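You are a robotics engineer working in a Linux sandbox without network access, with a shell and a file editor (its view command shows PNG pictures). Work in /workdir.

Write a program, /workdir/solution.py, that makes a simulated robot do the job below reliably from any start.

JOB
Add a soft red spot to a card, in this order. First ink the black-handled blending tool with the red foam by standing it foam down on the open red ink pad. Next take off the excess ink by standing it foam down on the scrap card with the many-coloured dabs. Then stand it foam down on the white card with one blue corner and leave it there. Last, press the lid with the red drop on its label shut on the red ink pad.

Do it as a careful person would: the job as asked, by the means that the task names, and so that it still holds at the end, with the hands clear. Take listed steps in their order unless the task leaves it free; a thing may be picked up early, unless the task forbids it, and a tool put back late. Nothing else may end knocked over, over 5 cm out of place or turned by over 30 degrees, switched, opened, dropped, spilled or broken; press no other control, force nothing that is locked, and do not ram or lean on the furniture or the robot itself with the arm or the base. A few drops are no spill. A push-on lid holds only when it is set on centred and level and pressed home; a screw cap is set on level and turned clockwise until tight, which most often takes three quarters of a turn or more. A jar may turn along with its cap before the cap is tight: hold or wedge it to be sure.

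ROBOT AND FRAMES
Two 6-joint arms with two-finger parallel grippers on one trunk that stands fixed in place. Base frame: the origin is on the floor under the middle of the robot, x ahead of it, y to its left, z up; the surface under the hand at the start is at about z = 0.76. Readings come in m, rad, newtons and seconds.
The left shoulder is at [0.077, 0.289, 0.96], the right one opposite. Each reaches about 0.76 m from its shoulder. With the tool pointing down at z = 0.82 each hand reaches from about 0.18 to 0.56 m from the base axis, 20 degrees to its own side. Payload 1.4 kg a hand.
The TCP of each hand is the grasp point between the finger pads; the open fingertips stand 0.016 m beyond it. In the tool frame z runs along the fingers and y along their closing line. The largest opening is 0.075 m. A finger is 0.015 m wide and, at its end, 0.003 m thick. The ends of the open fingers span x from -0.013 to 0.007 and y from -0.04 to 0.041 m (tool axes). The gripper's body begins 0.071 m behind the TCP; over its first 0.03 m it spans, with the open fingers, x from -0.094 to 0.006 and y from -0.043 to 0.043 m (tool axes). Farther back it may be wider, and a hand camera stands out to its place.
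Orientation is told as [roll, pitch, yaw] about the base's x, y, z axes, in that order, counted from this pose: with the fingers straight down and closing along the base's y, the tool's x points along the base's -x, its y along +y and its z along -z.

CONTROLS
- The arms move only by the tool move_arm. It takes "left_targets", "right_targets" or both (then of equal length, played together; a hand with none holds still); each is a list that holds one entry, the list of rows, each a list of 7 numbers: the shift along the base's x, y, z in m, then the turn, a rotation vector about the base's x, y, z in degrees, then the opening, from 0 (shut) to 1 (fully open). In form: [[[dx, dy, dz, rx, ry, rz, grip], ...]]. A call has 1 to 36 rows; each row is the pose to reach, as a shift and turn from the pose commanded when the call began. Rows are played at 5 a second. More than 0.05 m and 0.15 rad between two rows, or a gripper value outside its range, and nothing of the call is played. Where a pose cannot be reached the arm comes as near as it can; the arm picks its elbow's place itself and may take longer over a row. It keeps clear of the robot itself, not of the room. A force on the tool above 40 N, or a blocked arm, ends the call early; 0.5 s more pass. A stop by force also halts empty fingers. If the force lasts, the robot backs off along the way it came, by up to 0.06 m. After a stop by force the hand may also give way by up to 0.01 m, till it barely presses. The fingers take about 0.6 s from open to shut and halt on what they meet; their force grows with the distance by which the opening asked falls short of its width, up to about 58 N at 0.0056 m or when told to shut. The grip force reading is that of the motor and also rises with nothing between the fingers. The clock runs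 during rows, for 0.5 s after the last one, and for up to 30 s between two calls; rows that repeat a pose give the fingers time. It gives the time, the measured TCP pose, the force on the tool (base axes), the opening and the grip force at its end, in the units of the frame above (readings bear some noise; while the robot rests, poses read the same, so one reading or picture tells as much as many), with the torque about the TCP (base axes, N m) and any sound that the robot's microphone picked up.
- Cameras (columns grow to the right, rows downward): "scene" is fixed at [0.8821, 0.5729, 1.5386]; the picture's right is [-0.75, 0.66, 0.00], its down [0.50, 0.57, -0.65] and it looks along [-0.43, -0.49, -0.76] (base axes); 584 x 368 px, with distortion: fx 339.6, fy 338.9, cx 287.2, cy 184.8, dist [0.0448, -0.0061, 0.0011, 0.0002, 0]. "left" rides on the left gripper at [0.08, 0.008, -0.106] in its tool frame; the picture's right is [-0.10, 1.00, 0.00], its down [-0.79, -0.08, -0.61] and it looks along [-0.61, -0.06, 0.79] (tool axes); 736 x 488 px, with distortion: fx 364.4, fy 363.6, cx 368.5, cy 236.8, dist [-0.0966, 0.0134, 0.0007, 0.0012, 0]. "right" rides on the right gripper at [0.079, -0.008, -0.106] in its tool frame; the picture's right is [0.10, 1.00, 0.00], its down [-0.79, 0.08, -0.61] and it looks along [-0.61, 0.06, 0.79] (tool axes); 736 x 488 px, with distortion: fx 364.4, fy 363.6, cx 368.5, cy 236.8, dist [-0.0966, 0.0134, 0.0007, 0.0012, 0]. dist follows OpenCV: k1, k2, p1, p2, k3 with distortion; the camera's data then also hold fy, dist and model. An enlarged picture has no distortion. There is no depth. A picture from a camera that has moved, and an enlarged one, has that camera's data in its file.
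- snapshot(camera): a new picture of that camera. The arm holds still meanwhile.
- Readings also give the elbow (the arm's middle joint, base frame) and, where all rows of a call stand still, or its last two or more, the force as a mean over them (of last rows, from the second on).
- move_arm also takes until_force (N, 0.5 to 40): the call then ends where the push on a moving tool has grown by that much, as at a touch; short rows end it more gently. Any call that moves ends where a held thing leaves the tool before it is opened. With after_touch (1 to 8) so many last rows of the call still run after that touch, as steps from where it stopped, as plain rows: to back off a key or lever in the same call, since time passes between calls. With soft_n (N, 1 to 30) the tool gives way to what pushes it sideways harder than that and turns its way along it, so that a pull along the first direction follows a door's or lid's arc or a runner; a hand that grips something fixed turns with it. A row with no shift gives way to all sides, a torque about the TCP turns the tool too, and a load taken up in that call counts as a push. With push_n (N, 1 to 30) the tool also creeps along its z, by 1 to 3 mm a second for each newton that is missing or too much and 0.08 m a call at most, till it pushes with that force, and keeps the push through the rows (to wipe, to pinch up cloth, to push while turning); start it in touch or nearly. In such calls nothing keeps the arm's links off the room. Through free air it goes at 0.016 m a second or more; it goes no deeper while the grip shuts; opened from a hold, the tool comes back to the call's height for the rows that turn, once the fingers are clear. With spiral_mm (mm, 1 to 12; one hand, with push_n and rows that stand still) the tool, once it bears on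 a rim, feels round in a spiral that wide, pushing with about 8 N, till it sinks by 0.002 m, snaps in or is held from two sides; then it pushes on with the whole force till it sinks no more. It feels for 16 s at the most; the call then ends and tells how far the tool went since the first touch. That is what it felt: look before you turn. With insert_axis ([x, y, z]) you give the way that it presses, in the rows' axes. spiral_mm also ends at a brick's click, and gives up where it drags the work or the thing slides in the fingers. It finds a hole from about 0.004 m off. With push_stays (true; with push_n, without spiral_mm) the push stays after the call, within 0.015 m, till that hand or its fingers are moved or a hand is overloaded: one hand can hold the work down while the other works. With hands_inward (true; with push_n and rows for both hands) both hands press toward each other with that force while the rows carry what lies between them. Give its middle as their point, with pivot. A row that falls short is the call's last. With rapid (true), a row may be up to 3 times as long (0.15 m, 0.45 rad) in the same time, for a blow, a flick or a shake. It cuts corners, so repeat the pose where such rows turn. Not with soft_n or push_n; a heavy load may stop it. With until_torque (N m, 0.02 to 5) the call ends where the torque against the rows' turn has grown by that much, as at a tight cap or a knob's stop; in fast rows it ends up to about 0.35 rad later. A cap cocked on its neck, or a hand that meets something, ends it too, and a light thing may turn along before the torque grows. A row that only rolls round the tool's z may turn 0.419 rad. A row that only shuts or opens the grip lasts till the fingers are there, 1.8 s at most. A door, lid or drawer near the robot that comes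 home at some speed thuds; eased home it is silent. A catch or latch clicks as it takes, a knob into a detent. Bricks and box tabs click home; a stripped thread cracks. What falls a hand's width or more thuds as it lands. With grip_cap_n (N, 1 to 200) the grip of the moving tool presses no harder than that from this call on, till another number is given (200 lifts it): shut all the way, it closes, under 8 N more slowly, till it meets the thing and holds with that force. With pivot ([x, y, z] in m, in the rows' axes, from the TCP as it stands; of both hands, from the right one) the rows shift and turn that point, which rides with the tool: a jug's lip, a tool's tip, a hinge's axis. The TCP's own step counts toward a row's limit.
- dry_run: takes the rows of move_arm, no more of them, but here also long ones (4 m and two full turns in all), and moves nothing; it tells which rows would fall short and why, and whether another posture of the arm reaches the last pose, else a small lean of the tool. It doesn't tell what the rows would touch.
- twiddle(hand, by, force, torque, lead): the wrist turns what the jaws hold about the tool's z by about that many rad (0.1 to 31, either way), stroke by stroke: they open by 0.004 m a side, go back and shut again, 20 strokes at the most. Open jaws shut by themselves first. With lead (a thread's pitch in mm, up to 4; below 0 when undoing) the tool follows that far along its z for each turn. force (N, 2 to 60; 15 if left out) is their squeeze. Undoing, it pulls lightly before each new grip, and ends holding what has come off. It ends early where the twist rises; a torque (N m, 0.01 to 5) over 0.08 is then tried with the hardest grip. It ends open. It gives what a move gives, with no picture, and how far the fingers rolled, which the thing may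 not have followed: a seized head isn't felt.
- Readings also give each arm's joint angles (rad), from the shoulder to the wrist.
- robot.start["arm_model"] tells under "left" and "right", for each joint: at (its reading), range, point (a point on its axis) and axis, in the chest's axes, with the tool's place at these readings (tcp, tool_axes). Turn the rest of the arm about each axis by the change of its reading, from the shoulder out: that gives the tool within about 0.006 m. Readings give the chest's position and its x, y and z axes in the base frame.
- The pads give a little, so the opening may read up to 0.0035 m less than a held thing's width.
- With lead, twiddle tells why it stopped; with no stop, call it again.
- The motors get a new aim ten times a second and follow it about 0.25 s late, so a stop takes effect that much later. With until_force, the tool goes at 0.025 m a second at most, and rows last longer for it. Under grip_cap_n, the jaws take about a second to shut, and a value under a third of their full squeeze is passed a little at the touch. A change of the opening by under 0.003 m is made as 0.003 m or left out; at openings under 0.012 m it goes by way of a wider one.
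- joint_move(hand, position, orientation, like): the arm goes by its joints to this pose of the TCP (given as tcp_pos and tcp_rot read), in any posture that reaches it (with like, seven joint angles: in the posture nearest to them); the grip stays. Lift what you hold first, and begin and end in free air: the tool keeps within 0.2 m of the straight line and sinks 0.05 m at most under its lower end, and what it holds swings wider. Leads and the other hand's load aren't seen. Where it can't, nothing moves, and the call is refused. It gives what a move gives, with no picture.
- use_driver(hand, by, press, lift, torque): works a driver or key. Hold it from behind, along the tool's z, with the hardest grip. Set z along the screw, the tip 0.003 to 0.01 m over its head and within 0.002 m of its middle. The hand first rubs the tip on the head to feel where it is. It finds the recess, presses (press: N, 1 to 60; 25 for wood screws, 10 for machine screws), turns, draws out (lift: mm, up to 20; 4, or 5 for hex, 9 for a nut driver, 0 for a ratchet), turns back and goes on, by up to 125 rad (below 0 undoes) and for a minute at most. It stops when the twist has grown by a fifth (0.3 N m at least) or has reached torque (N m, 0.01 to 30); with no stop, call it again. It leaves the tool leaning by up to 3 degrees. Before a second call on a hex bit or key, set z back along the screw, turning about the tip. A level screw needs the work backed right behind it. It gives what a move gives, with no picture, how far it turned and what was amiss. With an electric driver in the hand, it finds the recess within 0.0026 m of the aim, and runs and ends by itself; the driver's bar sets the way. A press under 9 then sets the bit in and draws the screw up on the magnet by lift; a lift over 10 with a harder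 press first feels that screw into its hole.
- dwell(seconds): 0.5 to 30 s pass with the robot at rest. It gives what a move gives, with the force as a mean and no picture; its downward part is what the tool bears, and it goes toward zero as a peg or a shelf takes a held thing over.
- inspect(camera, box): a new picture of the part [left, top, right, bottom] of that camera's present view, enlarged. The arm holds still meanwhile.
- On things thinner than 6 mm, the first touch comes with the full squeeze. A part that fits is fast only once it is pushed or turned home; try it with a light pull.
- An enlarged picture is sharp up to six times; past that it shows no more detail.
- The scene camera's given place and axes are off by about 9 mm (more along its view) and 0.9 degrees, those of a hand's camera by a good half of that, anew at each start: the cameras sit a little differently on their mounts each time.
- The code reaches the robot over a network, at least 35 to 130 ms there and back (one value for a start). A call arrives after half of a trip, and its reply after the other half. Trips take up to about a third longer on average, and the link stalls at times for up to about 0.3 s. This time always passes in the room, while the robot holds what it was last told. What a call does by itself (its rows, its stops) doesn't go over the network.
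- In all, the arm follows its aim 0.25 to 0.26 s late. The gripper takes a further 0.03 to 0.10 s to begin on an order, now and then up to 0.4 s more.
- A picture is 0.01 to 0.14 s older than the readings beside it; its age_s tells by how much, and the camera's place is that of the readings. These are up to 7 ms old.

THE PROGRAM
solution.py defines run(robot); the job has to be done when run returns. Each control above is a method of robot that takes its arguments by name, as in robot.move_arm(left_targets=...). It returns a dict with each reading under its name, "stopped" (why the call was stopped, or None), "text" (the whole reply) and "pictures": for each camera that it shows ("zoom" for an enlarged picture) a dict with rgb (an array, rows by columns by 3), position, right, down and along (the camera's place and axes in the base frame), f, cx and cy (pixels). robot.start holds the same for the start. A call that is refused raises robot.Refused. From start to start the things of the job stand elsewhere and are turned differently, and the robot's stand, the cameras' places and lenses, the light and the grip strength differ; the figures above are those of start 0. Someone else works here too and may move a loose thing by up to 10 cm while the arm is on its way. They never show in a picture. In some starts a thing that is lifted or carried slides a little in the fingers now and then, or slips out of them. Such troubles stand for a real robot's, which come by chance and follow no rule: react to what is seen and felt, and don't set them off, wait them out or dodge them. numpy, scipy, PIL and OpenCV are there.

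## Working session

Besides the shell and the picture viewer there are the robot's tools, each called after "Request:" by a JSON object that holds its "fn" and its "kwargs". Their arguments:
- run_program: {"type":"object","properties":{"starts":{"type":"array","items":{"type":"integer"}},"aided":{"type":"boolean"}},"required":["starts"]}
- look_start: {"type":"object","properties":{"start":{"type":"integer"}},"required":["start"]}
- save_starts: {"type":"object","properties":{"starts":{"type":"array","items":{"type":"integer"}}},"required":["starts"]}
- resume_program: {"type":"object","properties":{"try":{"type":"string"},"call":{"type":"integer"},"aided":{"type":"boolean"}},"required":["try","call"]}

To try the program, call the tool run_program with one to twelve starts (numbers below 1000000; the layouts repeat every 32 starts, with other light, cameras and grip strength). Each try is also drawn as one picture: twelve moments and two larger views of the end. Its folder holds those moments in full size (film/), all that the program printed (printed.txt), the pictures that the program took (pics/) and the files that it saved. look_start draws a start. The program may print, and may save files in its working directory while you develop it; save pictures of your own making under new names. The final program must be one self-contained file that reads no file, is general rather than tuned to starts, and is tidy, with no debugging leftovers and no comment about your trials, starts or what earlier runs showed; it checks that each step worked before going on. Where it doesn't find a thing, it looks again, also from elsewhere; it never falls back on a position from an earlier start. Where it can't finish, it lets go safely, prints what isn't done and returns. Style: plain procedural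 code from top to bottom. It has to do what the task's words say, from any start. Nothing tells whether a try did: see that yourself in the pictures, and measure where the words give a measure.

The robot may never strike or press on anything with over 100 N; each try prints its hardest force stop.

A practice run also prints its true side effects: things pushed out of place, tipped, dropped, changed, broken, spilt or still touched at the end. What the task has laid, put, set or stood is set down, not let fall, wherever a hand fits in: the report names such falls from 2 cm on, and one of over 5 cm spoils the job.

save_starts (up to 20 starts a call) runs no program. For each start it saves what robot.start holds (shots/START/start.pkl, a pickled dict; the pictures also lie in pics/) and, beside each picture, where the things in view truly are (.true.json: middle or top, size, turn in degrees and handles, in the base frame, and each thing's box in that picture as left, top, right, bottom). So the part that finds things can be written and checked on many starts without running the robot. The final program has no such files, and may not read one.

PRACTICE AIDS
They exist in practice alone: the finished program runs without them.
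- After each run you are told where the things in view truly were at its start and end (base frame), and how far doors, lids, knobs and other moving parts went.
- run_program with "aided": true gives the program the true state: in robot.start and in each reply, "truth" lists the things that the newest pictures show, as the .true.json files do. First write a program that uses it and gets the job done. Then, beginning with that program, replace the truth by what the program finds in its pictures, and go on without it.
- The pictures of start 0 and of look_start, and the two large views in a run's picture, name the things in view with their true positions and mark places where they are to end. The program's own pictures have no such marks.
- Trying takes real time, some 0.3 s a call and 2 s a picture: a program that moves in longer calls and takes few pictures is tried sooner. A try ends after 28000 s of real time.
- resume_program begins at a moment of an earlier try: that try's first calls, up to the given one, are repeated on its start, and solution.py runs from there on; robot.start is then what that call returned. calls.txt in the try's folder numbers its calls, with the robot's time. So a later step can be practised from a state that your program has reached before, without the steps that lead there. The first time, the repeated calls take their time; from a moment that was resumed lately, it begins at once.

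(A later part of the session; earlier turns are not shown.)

View /tmp/m.png

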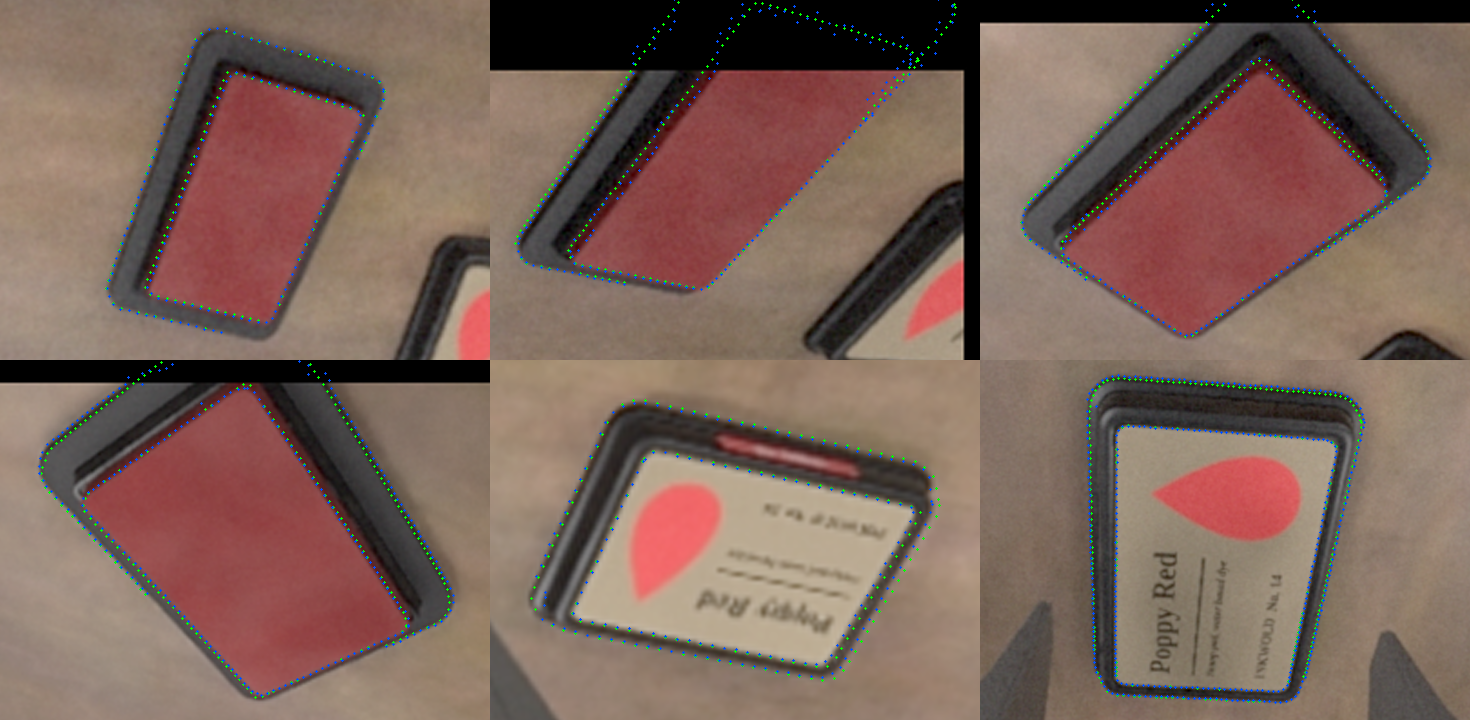

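```bash
cd /workdir && wc -l dev/*.py && cat dev/main.py
```

```text
   86 dev/camtrue.py
   22 dev/cols.py
   68 dev/dims.py
   36 dev/errmodel.py
   21 dev/fingshape.py
   48 dev/fit0.py
   34 dev/lib0.py
  498 dev/main.py
   13 dev/mont.py
   21 dev/offl.py
   32 dev/ovl.py
   40 dev/tips.py
   45 dev/tooldim.py
   31 dev/tooldim2.py
  995 total
"""Ink the red blending tool, blot it, stand it on the white card and shut the red ink pad.

The right arm does the job by its hand camera. Things are found by their colours and then
measured by fitting their outlines. Since they lie level on the table, these measures also
show how far the true hand lies from its readings. Poses are 4 x 4 matrices; lengths are in m.
"""
from types import SimpleNamespace

import cv2
import numpy as np
from numpy.linalg import inv, norm
from scipy.ndimage import map_coordinates
from scipy.optimize import least_squares
from scipy.spatial.transform import Rotation

TOOL, PAD, LID = "red blending tool", "red ink pad", "red lid"
SCRAP, CARD = "scrap card", "white card"

TABLE_Z = 0.76
FELT_Z = 0.0155                     # the ink felt over the table
SEAT_Z = 0.0047                     # the pad's flange, on which the shut lid sits
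TIP_Z = 0.016                       # the fingertips beyond the TCP
FULL_GAP = 0.075
FINGERS_DOWN = np.diag([-1.0, 1.0, -1.0])
LEFT_PARK = np.array([0.28, 0.42, 0.97])
LOOKOUTS = [((0.27, -0.27, 0.99), 0, 0), ((0.33, -0.42, 0.98), -20, 10),     # tip, yaw, lean
            ((0.40, -0.26, 0.98), 5, 20), ((0.33, -0.12, 0.98), 30, 5),
            ((0.42, -0.06, 0.96), 25, 25), ((0.22, -0.20, 0.96), 10, -10),
            ((0.24, -0.48, 0.96), -25, -5), ((0.42, -0.44, 0.96), -15, 25)]


# ---------------------------------------------------------------- poses and shapes

def frame(place=(0, 0, 0), turn=(0, 0, 0)):
    """The pose with this place and rotation vector."""
    pose = np.eye(4)
    pose[:3, :3] = Rotation.from_rotvec(turn).as_matrix()
    pose[:3, 3] = place
    return pose


def apply(pose, points):
    return np.asarray(points) @ pose[:3, :3].T + pose[:3, 3]


def turn_of(pose):
    return Rotation.from_matrix(pose[:3, :3]).as_rotvec()


def yaw_of(pose):
    return np.arctan2(pose[1, 0], pose[0, 0])


def tilt_of(pose):
    return np.degrees(np.arccos(np.clip(pose[2, 2], -1, 1)))


def level(pose):
    return frame(pose[:3, 3], (0, 0, yaw_of(pose)))


def shifted(pose, by):
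    return frame(by) @ pose


def tcp_pose(place, angles):
    """The TCP's pose from a place and [roll, pitch, yaw] as the robot tells them."""
    pose = frame(place)
    pose[:3, :3] = Rotation.from_euler("xyz", angles).as_matrix() @ FINGERS_DOWN
    return pose


def hand_at(tip, yaw, lean):
    """The hand with its fingertips at tip, facing yaw, the fingers leaning forward (degrees)."""
    return tcp_pose(tip, np.radians([0, -lean, yaw])) @ frame((0, 0, -TIP_Z))


def rounded(half_x, half_y, radius, *heights, per_corner=6):
    """Points round a rectangle with rounded corners, at each of the heights."""
    angles = np.linspace(0, np.pi / 2, per_corner) + np.pi / 2 * np.arange(4)[:, None]
    x = np.array([[1], [-1], [-1], [1]]) * (half_x - radius) + radius * np.cos(angles)
    y = np.array([[1], [1], [-1], [-1]]) * (half_y - radius) + radius * np.sin(angles)
    return np.vstack([np.c_[x.ravel(), y.ravel(), np.full(x.size, z)] for z in heights])


def ring(radius, z, count=32):
    angles = np.arange(count) * 2 * np.pi / count
    return np.c_[radius * np.cos(angles), radius * np.sin(angles), np.full(count, z)]


def border(half_x, half_y, z):
    """Twelve points along the sides of a rectangle."""
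    marks = [(x, y) for x in (-1, -0.4, 0.4, 1) for y in (-1, -0.4, 0.4, 1) if 1 in (abs(x), abs(y))]
    return np.array([(x * half_x, y * half_y, z) for x, y in marks])


FELT = rounded(0.0375, 0.0244, 0.0015, 0.011, FELT_Z)
FLANGE = rounded(0.048, 0.0345, 0.007, 0, SEAT_Z)
LABEL = rounded(0.041, 0.027, 0.003, 0.014)
LID_SHELL = np.vstack([FLANGE, rounded(0.0456, 0.0312, 0.0053, 0.014)])
SHEET = rounded(0.07, 0.054, 0.0002, 0.0005, per_corner=2)
BULB = np.vstack([ring(r / 1000, z / 1000) for r, z in [
    (5, 46), (6.5, 52), (7.4, 58), (8.3, 63), (8.65, 67), (8.65, 70), (7.9, 73), (6.2, 75.7),
    (3.6, 77.4), (0.5, 78.2)]])
FINGER = np.array([(5, 0, 16), (5, 2.5, 16), (-4, 0, 16), (-62, 0, -30), (-75, 0, -70),
                   (6, 23, -45), (6, 27, -66), (6, 0, -70)]) / 1000
PALM = np.array([(0.006, y, z) for y in (-0.07, 0.07) for z in (-0.063, -0.1)])
TIP_MARKS = np.array([(0.0048, -0.0388, TIP_Z), (0.0048, 0.0388, TIP_Z)])

# The convex parts of each thing: the picture layer that falls off at a part's outline, the
# part's points, and how far round from the camera that outline is in sight (a cosine).
OUTLINES = {
    TOOL: [("light", ring(0.01525, 0.0253), -0.6), ("shade", ring(0.00845, 0.0253), 0),
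           ("shade", BULB, -1)],
    PAD: [("redness", FELT, -1), ("shade", FLANGE, -0.6)],
    LID: [("light", LABEL, -1), ("shade", LID_SHELL, -1)],
    SCRAP: [("peak", SHEET, -1)],
    CARD: [("peak", SHEET, -1)],
}
BODIES = {TOOL: [np.vstack([ring(0.016, 0), ring(0.016, 0.0253)]), np.vstack([BULB, ring(0.005, 0.025)])],
          LID: [LID_SHELL]}

# The colours by which each thing is known, and where they lie on it.
SHEET_COLOURS = [("paper", np.vstack([[(0.03, 0, 0)], border(0.05, 0.038, 0), border(0.065, 0.049, 0)])),
                 ("no paper", np.vstack([border(0.076, 0.06, 0), border(0.088, 0.072, 0)]))]
COLOURS = {
    TOOL: [("dark", np.array([(0, 0, z) for z in (0.064, 0.071, 0.056, 0.048, 0.04, 0.028)])),
           ("wood", ring(0.012, 0.0253, 12)), ("no dark", ring(0.016, 0.066, 12)),
           ("near red", ring(0.012, 0.002, 6))],
    PAD: [("red", np.vstack([[(0.026, 0, FELT_Z)], border(0.034, 0.021, FELT_Z)])),
          ("dark", border(0.043, 0.03, 0.007))],
    LID: [("red", np.vstack([[(0, 0, 0)], ring(0.007, 0, 6)]) + (0.024, 0, 0.014)),
          ("plain", border(0.038, 0.024, 0.014)), ("dark", border(0.044, 0.03, 0.012))],
    SCRAP: SHEET_COLOURS + [("dab", np.array([(0.048, y, 0) for y in (-0.035, -0.015, 0.015, 0.035)]))],
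    CARD: SHEET_COLOURS + [("near blue", np.array([(0.065, -0.049, 0)])),
                           ("no dab", border(0.05, 0.038, 0))],
}


# ---------------------------------------------------------------- the arm

def joint_effects(s, angles, read):
    """How each error of the arm shifts and turns the hand: joints, arm's foot, camera mount."""
    model, chain, columns = s.arm_model, s.chest, []
    for point, axis, at, angle in zip(model["point"], model["axis"], model["at"], angles):
        if any(axis):
            direction = chain[:3, :3] @ axis
            columns.append(np.r_[np.cross(direction, read[:3, 3] - apply(chain, point)), direction])
            chain = chain @ frame(point, np.multiply(axis, angle - at)) @ frame(np.negative(point))
    mount = np.vstack([np.zeros((3, 3)), read[:3, :3]])
    return np.hstack([np.transpose(columns), np.eye(6)[:, :3], mount])


def corrected(read, error):
    """A pose shifted by error[:3] and turned on the spot by error[3:]."""
    return frame(read[:3, 3] + error[:3], error[3:]) @ frame(-read[:3, 3]) @ read


def take_readings(s, reply):
    s.reply = reply
    s.read = tcp_pose(reply["right_tcp_pos"], reply["right_tcp_rot"])
    s.effects = joint_effects(s, reply["right_joint angles"], s.read)
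    s.gap = reply["right_finger_gap"]


def hand(s):
    """Where the hand truly is, as far as known."""
    return corrected(s.read, s.effects @ s.errors)


def rows_to(s, goals, step, turn_step=0.12):
    """Rows through the true hand poses in goals. The wrist never turns round by the back."""
    def coordinates(pose):
        return np.r_[pose[:3, 3], Rotation.from_matrix(pose[:3, :3] @ FINGERS_DOWN).as_euler("xyz")]

    rows, begin = [], coordinates(s.read)
    for goal in goals:
        end = coordinates(corrected(goal, -s.effects @ s.errors))
        count = int(min(35, max(norm((end - begin)[:3]) / step, norm((end - begin)[3:]) / turn_step) + 1))
        for k in range(1, count + 1):
            now = begin + (end - begin) * k / count
            turn = turn_of(tcp_pose(now[:3], now[3:]) @ inv(s.read))
            rows.append([*(now[:3] - s.read[:3, 3]).tolist(), *np.degrees(turn).tolist(), s.opening])
        begin = end
    return rows


def play(s, rows, **options):
    take_readings(s, s.robot.move_arm(right_targets=[rows], **options))
    return not s.reply["stopped"]


def move(s, goal, step=0.03):
    rows = rows_to(s, [goal], step)
    return play(s, rows + rows[-1:])


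def miss(pose, goal):
    """The distance and the angle (degrees) between two poses."""
    return norm(pose[:3, 3] - goal[:3, 3]), np.degrees(norm(turn_of(inv(pose) @ goal)))


def settle(s, goal, within=0.001, degrees=1.0, tries=6, step=0.015):
    """Move to goal, and make up for what the soft joints fall short by."""
    for _ in range(tries):
        distance, angle = miss(hand(s), goal)
        if distance < within and angle < degrees:
            return True
        if not move(s, goal, step):
            return False
    return True


def travel(s, goal, height, step=0.035):
    """Go to goal, crossing with the TCP at this height or more. False if the move was stopped."""
    height = max(height, goal[2, 3])
    if norm((goal - hand(s))[:2, 3]) > 0.03 or miss(hand(s), goal)[1] > 15:
        rise = height - hand(s)[2, 3]
        if rise > 0.005 and not move(s, shifted(hand(s), (0, 0, rise)), step):
            return False
        if not move(s, shifted(goal, (0, 0, height - goal[2, 3])), step):
            return False
    return settle(s, goal, 0.004, 2, 2, step)


def set_grip(s, gap, **options):
    s.opening = gap / FULL_GAP
    return play(s, [[0, 0, 0, 0, 0, 0, s.opening]] * 3, **options)


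def reachable(s, goals):
    rows = rows_to(s, goals, 1.0, 1.2)
    return "would fall short" not in s.robot.dry_run(right_targets=[rows])["text"]


def bearing(s, place):
    """The direction of a place from the right shoulder, in degrees."""
    x, y = (np.asarray(place) - apply(s.chest, s.arm_model["point"][0]))[:2]
    return np.degrees(np.arctan2(y, x))


# ---------------------------------------------------------------- seeing

def lens_pose(picture):
    axes = np.transpose([picture["right"], picture["down"], picture["along"]])
    return frame(picture["position"], Rotation.from_matrix(axes).as_rotvec())


def project(picture, points):
    """The pixels of points that are given in the camera's frame."""
    depth = np.maximum(points[..., 2], 0.005)
    x, y = points[..., 0] / depth, points[..., 1] / depth
    k1, k2, p1, p2, k3 = picture["dist"]
    r2 = x * x + y * y
    scale = 1 + r2 * (k1 + r2 * (k2 + r2 * k3))
    return np.stack([picture["cx"] + picture["f"] * (x * scale + 2 * p1 * x * y + p2 * (r2 + 2 * x * x)),
                     picture["cy"] + picture["fy"] * (y * scale + 2 * p2 * x * y + p1 * (r2 + 2 * y * y))], -1)


def pixel_values(layer, pixels):
    """A yes-or-no layer at these pixels; no outside of the picture."""
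    size = np.array(layer.shape[::-1])
    at = np.rint(np.clip(pixels, -1, size)).astype(int) + 1
    return np.pad(layer, 1)[at[..., 1], at[..., 0]]


def grown(layer, pixels):
    disc = cv2.getStructuringElement(cv2.MORPH_ELLIPSE, (2 * pixels + 1, 2 * pixels + 1))
    return cv2.dilate(layer.astype(np.uint8), disc) > 0


def covered(picture, solids):
    """The pixels that these convex solids (in the camera's frame) cover, with a margin."""
    layer = np.zeros(picture["rgb"].shape[:2], np.uint8)
    for solid in solids:
        pixels = np.clip(project(picture, solid), -2000, 2000).astype(np.int32)
        cv2.fillConvexPoly(layer, cv2.convexHull(pixels), 1)
    return grown(layer, 4)


def make_view(s, shot):
    """Add to a shot the part that the hand leaves free, and layers of brightness and colour."""
    fingers = [(FINGER + (0, shot.gap / 2, 0)) * (1, side, 1) for side in (-1, 1)]
    free = ~covered(shot.picture, [apply(inv(s.mount), solid) for solid in fingers + [PALM]])
    rgb = cv2.GaussianBlur(shot.picture["rgb"].astype(np.float32), (0, 0), 0.8)
    r, g, b = rgb[..., 0], rgb[..., 1], rgb[..., 2]
    top = rgb.max(2)
    table_r, table_g, _ = np.median(rgb[:len(rgb) // 2], axis=(0, 1))
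    red, dark, paper = (r > 1.8 * g) & (r > 0.6 * table_r), top < 0.6 * table_r, top > 1.6 * table_r
    dab = paper & (rgb.min(2) < 0.8 * top)
    layers = {"light": r, "shade": -r, "redness": r - g, "peak": top, "red": red, "dark": dark,
              "no dark": ~dark, "plain": ~dark & ~red, "paper": paper, "no paper": ~paper,
              "dab": dab, "no dab": ~dab, "wood": (g > 1.15 * table_g) & (b < 0.86 * g),
              "near red": grown((r > 1.6 * g) & ~dark, 8), "near blue": grown(paper & (b > 1.06 * r), 8)}
    return SimpleNamespace(shot=shot, picture=shot.picture, free=free, layers=layers)


def take_shot(s):
    picture = s.robot.snapshot(camera="right")["pictures"]["right"]
    s.read = lens_pose(picture) @ inv(s.told_mount)
    return SimpleNamespace(picture=picture, read=s.read, effects=s.effects, gap=s.gap)


def take_view(s):
    return make_view(s, take_shot(s))


def camera(s, shot):
    return corrected(shot.read, shot.effects @ s.errors) @ s.mount


def calibrate_mount(s, shots):
    """Find where the camera sits on the hand from the two open fingertips in its pictures."""
    picture = shots[0].picture
    still = np.median([cv2.GaussianBlur(shot.picture["rgb"][..., 0], (0, 0), 0.7) for shot in shots], axis=0)
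    tips = []
    for column, row in project(picture, apply(inv(s.told_mount), TIP_MARKS)).astype(int):
        window = still[row - 60:row + 90, column - 70:column + 70]
        threshold = (np.percentile(window[-30:], 20) + np.median(window[:30])) / 2 + 3
        _, labels = cv2.connectedComponents((window < threshold).astype(np.uint8))
        rows, columns = np.nonzero(labels == np.bincount(labels[-1])[1:].argmax() + 1)
        tips.append((column - 70 + columns[rows <= rows.min() + 2].mean(), row - 60.5 + rows.min()))
    fit = least_squares(lambda by: (project(picture, apply(inv(shifted(s.told_mount, by)), TIP_MARKS))
                                    - tips).ravel(), np.zeros(3), x_scale=0.001)
    if np.abs(fit.fun).max() > 3 or norm(fit.x) > 0.03:
        return False
    s.mount = shifted(s.told_mount, fit.x)
    return True


def calibrate_arm(s):
    """Fit the arm's errors so that flat things lie level on the table and stay where they are."""
    reads = np.array([sight.shot.read for sight in s.sights])
    effects = np.array([sight.shot.effects for sight in s.sights])
    in_hand = np.array([s.mount @ sight.pose for sight in s.sights])
    unturned = reads[:, :3, :3] @ in_hand[:, :3]
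    ranges = np.array([[norm(sight.pose[:3, 3])] for sight in s.sights])
    names = [sight.name for sight in s.sights]
    earlier = [max((j for j in range(i) if names[j] == name), default=i) for i, name in enumerate(names)]
    usual = np.r_[np.full(6, 0.05), np.full(3, 0.02), np.full(3, 0.01)]

    def residuals(errors):
        error = effects @ errors
        turned = Rotation.from_rotvec(error[:, 3:]).as_matrix() @ unturned
        places = turned[:, :, 3] + reads[:, :3, 3] + error[:, :3]
        misfit = np.hstack([turned[:, :2, 2] / (0.005 + 0.1 * ranges ** 2),
                            (places[:, 2:] - TABLE_Z) / (0.01 * ranges),
                            (places - places[earlier])[:, :2] / (0.01 * (ranges + ranges[earlier]))])
        return np.r_[np.arcsinh(misfit).ravel(), errors / usual, error[:, :3].mean(0) / 0.008]

    s.errors = least_squares(residuals, s.errors, x_scale=usual).x


def search(s, view, name, rest):
    """The pose on the table, a shift and yaw of rest, at which the thing's colours match best."""
    to_camera = inv(camera(s, view.shot))
    groups = [(view.layers[colour] & view.free, apply(rest, points)) for colour, points in COLOURS[name]]
    anchor = groups[0][1][0] * (1, 1, 0)
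    grid = np.mgrid[0.1:0.85:0.0035, -0.8:0.4:0.0035, TABLE_Z:TABLE_Z + 1].reshape(3, -1).T
    grid = grid[pixel_values(groups[0][0], project(view.picture, apply(to_camera, grid + groups[0][1][0] - anchor)))]
    best, best_score = None, 0
    upright_tool = name == TOOL and tilt_of(rest) < 45
    for yaw in np.radians(np.arange(0, 1 if upright_tool else 360, 10)):
        turn = frame(turn=(0, 0, yaw)) @ frame(-anchor)
        places, scores = grid, np.zeros(len(grid))
        for layer, points in groups:
            pixels = project(view.picture, apply(to_camera, places[:, None] + apply(turn, points)))
            share = pixel_values(layer, pixels).mean(1)
            places, scores = places[share >= 0.5], (scores + share)[share >= 0.5]
        if len(scores) and scores.max() > best_score:
            best_score = scores.max()
            best = frame(places[scores.argmax()]) @ turn @ rest
    return best


def outline(picture, pose, points, round_to):
    """Points along a convex part's outline, with their pixels and outward normals."""
    pixels = project(picture, apply(pose, points))
    flat = apply(pose, points)
    hull = cv2.convexHull((flat[:, :2] / np.maximum(flat[:, 2:], 0.005)).astype(np.float32), returnPoints=False)[:, 0]
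    hull = np.r_[hull, hull[0]]
    lengths = np.r_[0, np.cumsum(np.minimum(norm(np.diff(pixels[hull], axis=0), axis=1), 2000))]
    along = np.arange(0, lengths[-1] - 0.2, 3.0)
    here, ahead = [np.transpose([np.interp(along + d, lengths, c) for c in points[hull].T]) for d in (0, 0.2)]
    pixels = project(picture, apply(pose, here))
    normals = (project(picture, apply(pose, ahead)) - pixels)[:, ::-1] * (1, -1)
    eye = inv(pose)[:2, 3]
    keep = here[:, :2] @ eye >= (round_to - 1e-6) * norm(here[:, :2], axis=1) * norm(eye)
    return here[keep], pixels[keep], (normals / (norm(normals, axis=1)[:, None] + 1e-9))[keep]


def find_edges(layer, pixels, normals, reach):
    """Where along each normal, within reach pixels, the layer falls most steeply, and by how much."""
    steps = np.arange(-np.ceil(reach) - 1, np.ceil(reach) + 1.1, 0.5)
    spots = pixels[:, None] + normals[:, None] * steps[:, None]
    values = map_coordinates(layer, [spots[..., 1], spots[..., 0]], order=1, mode="nearest")
    fall = values[:, :-2] - values[:, 2:]
    k = fall[:, 1:-1].argmax(1) + 1
    before, peak, after = (fall[np.arange(len(k)), k + d] for d in (-1, 0, 1))
    between = np.clip(0.5 * (before - after) / np.minimum(before - 2 * peak + after, -1e-6), -1, 1)
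    return pixels + normals * (steps[k + 1] + 0.5 * between)[:, None], peak


def fit_outline(s, view, name, guess, free, doubt):
    """Refine a thing's guessed pose by its edges. Gives a sight, or None if they don't bear it out."""
    picture, first = view.picture, inv(camera(s, view.shot)) @ guess
    stiffness = np.diag(1 / np.square([0.02, 0.02, 0.003 * doubt, 0.017 * doubt, 0.017 * doubt, 0.2]))
    change = np.zeros(6)

    def posed(by):
        return first @ frame(by[:3], by[3:])

    for reach in (0.008, 0.006, 0.004, 0.003, 0.002, 0.001, 0.0005):
        reach = max(2, reach * picture["f"] / norm(first[:3, 3]))
        parts, whole = [], 0
        for layer, points, round_to in OUTLINES[name]:
            points, pixels, normals = outline(picture, posed(change), points, round_to)
            shown = pixel_values(free, pixels)
            whole += len(shown)
            edges, steepness = find_edges(view.layers[layer], pixels[shown], normals[shown], reach)
            parts.append((points[shown], normals[shown], edges, steepness > 2.5))
        points, normals, edges, sharp = map(np.concatenate, zip(*parts))
        if sharp.sum() < 20:
            return None

        def offsets(by):
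            return ((project(picture, apply(posed(by), points)) - edges) * normals).sum(1)

        for _ in range(3):
            off = offsets(change)
            slopes = np.array([offsets(change + d) - off for d in 1e-6 * np.eye(6)]) / 1e-6
            weighted = slopes * sharp / (1 + (4 * off / reach) ** 2) * 400 / reach / len(off)
            change -= np.linalg.solve(weighted @ slopes.T + stiffness, weighted @ off + stiffness @ change)
    match = np.mean(sharp & (np.abs(offsets(change)) < 1))
    if match < 0.6:
        return None
    return SimpleNamespace(name=name, shot=view.shot, pose=posed(change), shown=len(points) / whole, match=match)


def where(s, name):
    """A thing's pose in the base frame when it was last seen."""
    return camera(s, s.seen[name].shot) @ s.seen[name].pose


def see(s, view, name, expected=None, hiding=(), doubt=1):
    """Look for a thing in a view, first where it is expected; hiding names things in front of it."""
    to_camera = inv(camera(s, view.shot))
    free = view.free & ~covered(view.picture, [apply(to_camera @ where(s, other), solid)
                                               for other in hiding for solid in BODIES[other]])
    if expected is None and name in s.seen:
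        expected = where(s, name)
    sight = None if expected is None else fit_outline(s, view, name, expected, free, doubt)
    if sight is None:
        guess = search(s, view, name, np.eye(4))
        sight = None if guess is None else fit_outline(s, view, name, guess, free, doubt)
    if sight is None:
        return False
    s.seen[name] = sight
    on_table = abs(where(s, name)[2, 3] - TABLE_Z) < 0.003 * doubt + 0.01 * (doubt > 1)
    if name != TOOL and sight.shown > 0.75 and (on_table or name != LID):
        s.sights.append(sight)
        calibrate_arm(s)
    return True


def survey(s):
    """Look over the table from above, calibrate the camera and the arm, and find all five things."""
    shots, mounted = [], False
    for tip, yaw, lean in LOOKOUTS:
        move(s, hand_at(tip, yaw, lean), 0.04)
        shots.append(take_shot(s))
        if len(shots) < 4:
            continue
        fresh = shots[-1:] if mounted else shots
        mounted = mounted or calibrate_mount(s, shots)
        for shot in fresh if mounted else []:
            view = make_view(s, shot)
            for name in (SCRAP, CARD, PAD, LID, TOOL):
                see(s, view, name, doubt=4)
        if len(s.seen) == len(OUTLINES):
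            return
    raise RuntimeError("not found: " + ", ".join(name for name in OUTLINES if name not in s.seen))


def start_state(robot):
    start = robot.start
    s = SimpleNamespace(robot=robot, arm_model=start["arm_model"]["right"], chest=frame(start["chest position"]),
                        errors=np.zeros(12), opening=1.0, seen={}, sights=[])
    s.chest[:3, :3] = np.transpose(start["chest axes"])
    take_readings(s, start)
    s.mount = s.told_mount = inv(s.read) @ lens_pose(start["pictures"]["right"])
    return s


def park_left(robot):
    way = LEFT_PARK - robot.start["left_tcp_pos"]
    count = int(norm(way) / 0.04) + 1
    robot.move_arm(left_targets=[[[*(way * k / count).tolist(), 0, 0, 0, 1] for k in range(1, count + 1)]])
```

```bash
cd /workdir && cat dev/offl.py dev/ovl.py dev/lib0.py dev/mont.py; cat solution.py | head -80; ls runs
```

```text
import sys,pickle,time,json; sys.path.insert(0,'dev')
import main as M; from main import *
np.set_printoptions(precision=1,suppress=True,linewidth=200)
TN={TOOL:'blending tool for red ink',PAD:'red ink pad',LID:'red ink pad lid',SCRAP:'scrap card with trial dabs',CARD:'white card with a blue corner'}
for st in map(int,sys.argv[1:]):
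    L=pickle.load(open(f'runs/005_start{st}/log.pkl','rb')); R,_,O=pickle.load(open(f'runs/005_start{st}/true.pkl','rb'))
    th={t['name']:t for _,d,_,_ in L for t in d.get('truth',[])}
    s=start_state(SimpleNamespace(start=L[0][1])); shots=[]
    for i,(t,d,_,_) in enumerate(L):
        if 'right' in d['pictures'] and t not in('start','grip'):
            take_readings(s,L[i-1][1]); s.robot.snapshot=lambda camera:d; shots.append(take_shot(s))
    print('start',st,calibrate_mount(s,shots[:4]),(s.mount-s.told_mount)[:3,3]*1000)
    for i,(sh,r) in enumerate(zip(shots,R)):
        t0=time.time(); v=make_view(s,sh); o='%-6s'%r['tag']
        for n in (SCRAP,CARD,PAD,LID,TOOL):
            if see(s,v,n,doubt=4 if i<4 else 1):
                P=where(s,n); Pt=r['T']@s.seen[n].pose; c=th[TN[n]]['centre']
                o+=' |%s %.2f %.2f e%3.0f%3.0f%3.0f z%3.0f t%.1f'%(n[4:7],s.seen[n].shown,s.seen[n].match,*((Pt[:3,3]-[c[0],c[1],.76])*1000),(P[2,3]-.76)*1000,tilt_of(P))
            else: o+=' |'+' '*36
        if i<16 or i>24: print(o,'%.1fs'%(time.time()-t0))
    print(np.degrees(s.errors[:6]),s.errors[6:9]*1000,np.degrees(s.errors[9:]))
import sys; sys.path.insert(0,'dev')
from main import *
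def overlay(view,name,pose,z=4,size=(490,360),full=False,edges=True):
    p=view.picture; us=[]
    for layer,pts,rt in OUTLINES[name]:
        _,u,n=outline(p,pose,pts,rt); us.append((u,find_edges(view.layers[layer],u,n,3)[0]))
    U=np.vstack([a for a,b in us]); U=np.clip(U,0,[736,488]); c=(U.min(0)+U.max(0))/2
    z=min(size[0]/(np.ptp(U[:,0])+20),size[1]/(np.ptp(U[:,1])+20),5)
    A=np.array([[z,0,size[0]/2-z*c[0]],[0,z,size[1]/2-z*c[1]]])
    im=cv2.warpAffine((255*(p['rgb']/255.)**.6).astype(np.uint8),A,size,flags=cv2.INTER_CUBIC)
    for u,e in us:
        for a in u: cv2.circle(im,tuple(np.round(A@[*a,1]).astype(int).tolist()),1,(0,255,0),-1)
        if edges:
            for a in e: cv2.circle(im,tuple(np.round(A@[*a,1]).astype(int).tolist()),1,(0,80,255),-1)
    return im
def sheet(ims,cols=3):
    ims=ims+[np.zeros_like(ims[0])]*(-len(ims)%cols)
    cv2.imwrite('/tmp/m.png',np.vstack([np.hstack(ims[i:i+cols]) for i in range(0,len(ims),cols)])[...,::-1])
def load5(st):
    import pickle
    L=pickle.load(open(f'runs/005_start{st}/log.pkl','rb')); R,_,O=pickle.load(open(f'runs/005_start{st}/true.pkl','rb'))
    s=start_state(SimpleNamespace(start=L[0][1])); shots=[]
    for i,(t,d,_,_) in enumerate(L):
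        if 'right' in d['pictures'] and t not in('start','grip'):
            take_readings(s,L[i-1][1]); s.robot.snapshot=lambda camera:d; shots.append(take_shot(s))
    calibrate_mount(s,shots[:4])
    return s,shots,R,O
if __name__=='__main__':
    ims=[]
    for st,i,n,o in [(1,0,PAD,'red ink pad'),(1,3,PAD,'red ink pad'),(1,8,PAD,'red ink pad'),(8,8,PAD,'red ink pad'),(8,0,LID,'red ink pad lid'),(1,17,LID,'red ink pad lid')]:
        s,shots,R,O=load5(st); ims.append(overlay(make_view(s,shots[i]),n,inv(R[i]['T'])@O[o]))
    sheet(ims)
import numpy as np, pickle, cv2
from scipy.spatial.transform import Rotation as Rt
np.set_printoptions(precision=4,suppress=True,linewidth=200)
R0=np.diag([-1.,1,-1])
LOG=[]; VERB=True
class A:
    def __init__(s,robot,hand='right'):
        s.r=robot; s.h=hand; s.last=robot.start; s.grip=1.0
        s.p,s.R=s.pose()
    def pose(s,d=None):
        d=d or s.last
        return np.array(d[s.h+'_tcp_pos']),Rt.from_euler('xyz',d[s.h+'_tcp_rot']).as_matrix()@R0
    def go(s,p=None,rpy=None,grip=None,step=0.03,hold=1,R=None,tag='',**kw):
        p=s.p if p is None else np.array(p,float)
        if R is None: R=s.R if rpy is None else Rt.from_euler('xyz',rpy,degrees=True).as_matrix()@R0
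        if grip is not None: s.grip=grip
        dp=p-s.p; rv=Rt.from_matrix(R@s.R.T).as_rotvec()
        n=int(max(1,np.ceil(np.linalg.norm(dp)/step),np.ceil(np.linalg.norm(rv)/0.12)))
        rows=[[*map(float,dp*k/n),*map(float,np.degrees(rv)*k/n),float(s.grip)] for k in list(range(1,n+1))+[n]*hold]
        d=s.r.move_arm(**{s.h+'_targets':[rows]},**kw)
        s.p,s.R=p,R; s.last=d
        m,Rm=s.pose()
        if VERB: print(tag,'t',d['time_s'],'cmd',p,'err',(m-p)*1000,'rerr',np.degrees(Rt.from_matrix(Rm@R.T).as_rotvec()).round(2),'F',d[s.h+'_ft_force'],'gap',d[s.h+'_finger_gap'],d[s.h+'_grip_force'],d['stopped'],list(d.get('pictures',{})))
        LOG.append((tag,d,p,R))
        return d
    def snap(s,tag='',cam=None):
        d=s.r.snapshot(camera=cam or s.h); LOG.append((tag,d,s.p,s.R)); return d
    def zoom(s,box,tag='',cam=None):
        d=s.r.inspect(camera=cam or s.h,box=[int(b) for b in box]); LOG.append((tag,d,s.p,s.R)); return d
def truth(d,name):
    for t in d['truth'] if isinstance(d['truth'],list) else d['truth']['things']:
        if t['name']==name: return t
def save():
    pickle.dump(LOG,open('log.pkl','wb'))
import sys,glob
from PIL import Image,ImageDraw
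def mont(fs,out,cols=2,w=736,h=488):
    rows=(len(fs)+cols-1)//cols
    W=Image.new('RGB',(w*cols,h*rows))
    for i,f in enumerate(fs):
        im=Image.open(f).convert('RGB'); im.thumbnail((w,h))
        ImageDraw.Draw(im).text((3,3),'/'.join(f.split('/')[-3::2]),fill=(255,255,0))
        W.paste(im,((i%cols)*w,(i//cols)*h))
    W.save(out)
if __name__=='__main__':
    cols=int(sys.argv[1]); w=int(sys.argv[2])
    mont(sys.argv[3:],'/tmp/m.png',cols,w,int(w*488/736))
import numpy as np, pickle, cv2
from scipy.spatial.transform import Rotation as Rt
np.set_printoptions(precision=4,suppress=True,linewidth=200)
R0=np.diag([-1.,1,-1])
LOG=[]; VERB=True
class A:
    def __init__(s,robot,hand='right'):
        s.r=robot; s.h=hand; s.last=robot.start; s.grip=1.0
        s.p,s.R=s.pose()
    def pose(s,d=None):
        d=d or s.last
        return np.array(d[s.h+'_tcp_pos']),Rt.from_euler('xyz',d[s.h+'_tcp_rot']).as_matrix()@R0
    def go(s,p=None,rpy=None,grip=None,step=0.03,hold=1,R=None,tag='',**kw):
        p=s.p if p is None else np.array(p,float)
        if R is None: R=s.R if rpy is None else Rt.from_euler('xyz',rpy,degrees=True).as_matrix()@R0
        if grip is not None: s.grip=grip
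        dp=p-s.p; rv=Rt.from_matrix(R@s.R.T).as_rotvec()
        n=int(max(1,np.ceil(np.linalg.norm(dp)/step),np.ceil(np.linalg.norm(rv)/0.12)))
        rows=[[*map(float,dp*k/n),*map(float,np.degrees(rv)*k/n),float(s.grip)] for k in list(range(1,n+1))+[n]*hold]
        d=s.r.move_arm(**{s.h+'_targets':[rows]},**kw)
        s.p,s.R=p,R; s.last=d
        m,Rm=s.pose()
        if VERB: print(tag,'t',d['time_s'],'cmd',p,'err',(m-p)*1000,'rerr',np.degrees(Rt.from_matrix(Rm@R.T).as_rotvec()).round(2),'F',d[s.h+'_ft_force'],'gap',d[s.h+'_finger_gap'],d[s.h+'_grip_force'],d['stopped'],list(d.get('pictures',{})))
        LOG.append((tag,d,p,R))
        return d
    def snap(s,tag='',cam=None):
        d=s.r.snapshot(camera=cam or s.h); LOG.append((tag,d,s.p,s.R)); return d
    def zoom(s,box,tag='',cam=None):
        d=s.r.inspect(camera=cam or s.h,box=[int(b) for b in box]); LOG.append((tag,d,s.p,s.R)); return d
def truth(d,name):
    for t in d['truth'] if isinstance(d['truth'],list) else d['truth']['things']:
        if t['name']==name: return t
def save():
    pickle.dump(LOG,open('log.pkl','wb'))
VERB=False
def az(p): return np.degrees(np.arctan2(p[1]+0.3,p[0]-0.06))
def run(robot):
    rng=np.random.default_rng(1)
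    LOG.append(('start',robot.start,None,None))
    l=A(robot,'left'); l.go([0.28,0.42,0.97])
    a=A(robot)
    a.go([0.33,-0.27,1.02],[0,0,0]); d=a.snap('survey')
    th={t['name']:t for dd in (robot.start,d) for t in dd['truth']}
    T,P,L,S,W=[np.array(th[n]['centre']) for n in ['blending tool for red ink','red ink pad','red ink pad lid','scrap card with trial dabs','white card with a blue corner']]
    def at(X,z,yaw,tilt,tag,back=0):
        u=np.radians(yaw); p=[X[0]-back*np.cos(u),X[1]-back*np.sin(u),z]
        a.go(p,[0,-tilt,yaw],step=0.04); a.snap(tag)
    at(S,0.93,az(S),25,'S',0.05); at(S,0.88,az(S),25,'S',0.02)
    at(T,0.93,az(T),25,'T',0.05); at(T,0.88,az(T),25,'T',0.05);at(T,0.88,az(T),0,'T',0.0)
    at(W,0.93,az(W),25,'W',0.06); at(W,0.88,az(W),30,'W',0.03)
    at(P,0.90,az(P),25,'P',0.03); at(P,0.88,az(P),0,'P')
    at(P,0.88,az(P)-45,0,'P'); at(P,0.88,az(P)-90,0,'P');at(P,0.88,az(P)-10,0,'P'); at(P,0.88,az(P)+45,0,'P'); at(P,0.88,az(P)+90,0,'P')
    at(L,0.90,90,0,'L'); at(L,0.85,90,0,'L'); at(L,0.82,90,0,'L'); at(L,0.80,90,0,'L',0.0); at(L,0.82,90,0,'L')
    for k in range(5):
        at(L+np.r_[rng.normal(0,0.004,2),0],0.82+rng.normal(0,0.003),90+rng.normal(0,2),rng.normal(0,2),'Ls')
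    at(L,0.88,40,15,'L',0.03)
    a.go([0.33,-0.27,1.02],[0,0,0]); d=a.snap('survey')
    print(robot.dry_run(right_targets=[[[0.1,0,0,0,0,0,1],[0.4,0,-0.1,0,0,0,1],[0,0,0,0,0,150,1]]]))
    for g in (0.5,0.0):
        a.go(grip=g); a.snap('grip')
    save()
003_start0
004_start0
005_start1
005_start13
005_start2
005_start24
005_start29
005_start8
```

```bash
cd /workdir && ls runs/005_start8/pics | head -40 && python3 dev/mont.py 2 736 start0/pics/000_scene.png runs/005_start8/pics/*right.png 2>/dev/null; ls runs/005_start8/pics/*.png | head -8 | xargs python3 dev/mont.py 3 640
```

```text
000_left.json
000_left.png
000_right.json
000_right.png
000_scene.json
000_scene.png
003_right.json
003_right.png
006_right.json
006_right.png
008_right.json
008_right.png
010_right.json
010_right.png
012_right.json
012_right.png
015_right.json
015_right.png
017_right.json
017_right.png
019_right.json
019_right.png
021_right.json
021_right.png
024_right.json
024_right.png
026_right.json
026_right.png
028_right.json
028_right.png
031_right.json
031_right.png
033_right.json
033_right.png
035_right.json
035_right.png
038_right.json
038_right.png
040_right.json
040_right.png
```

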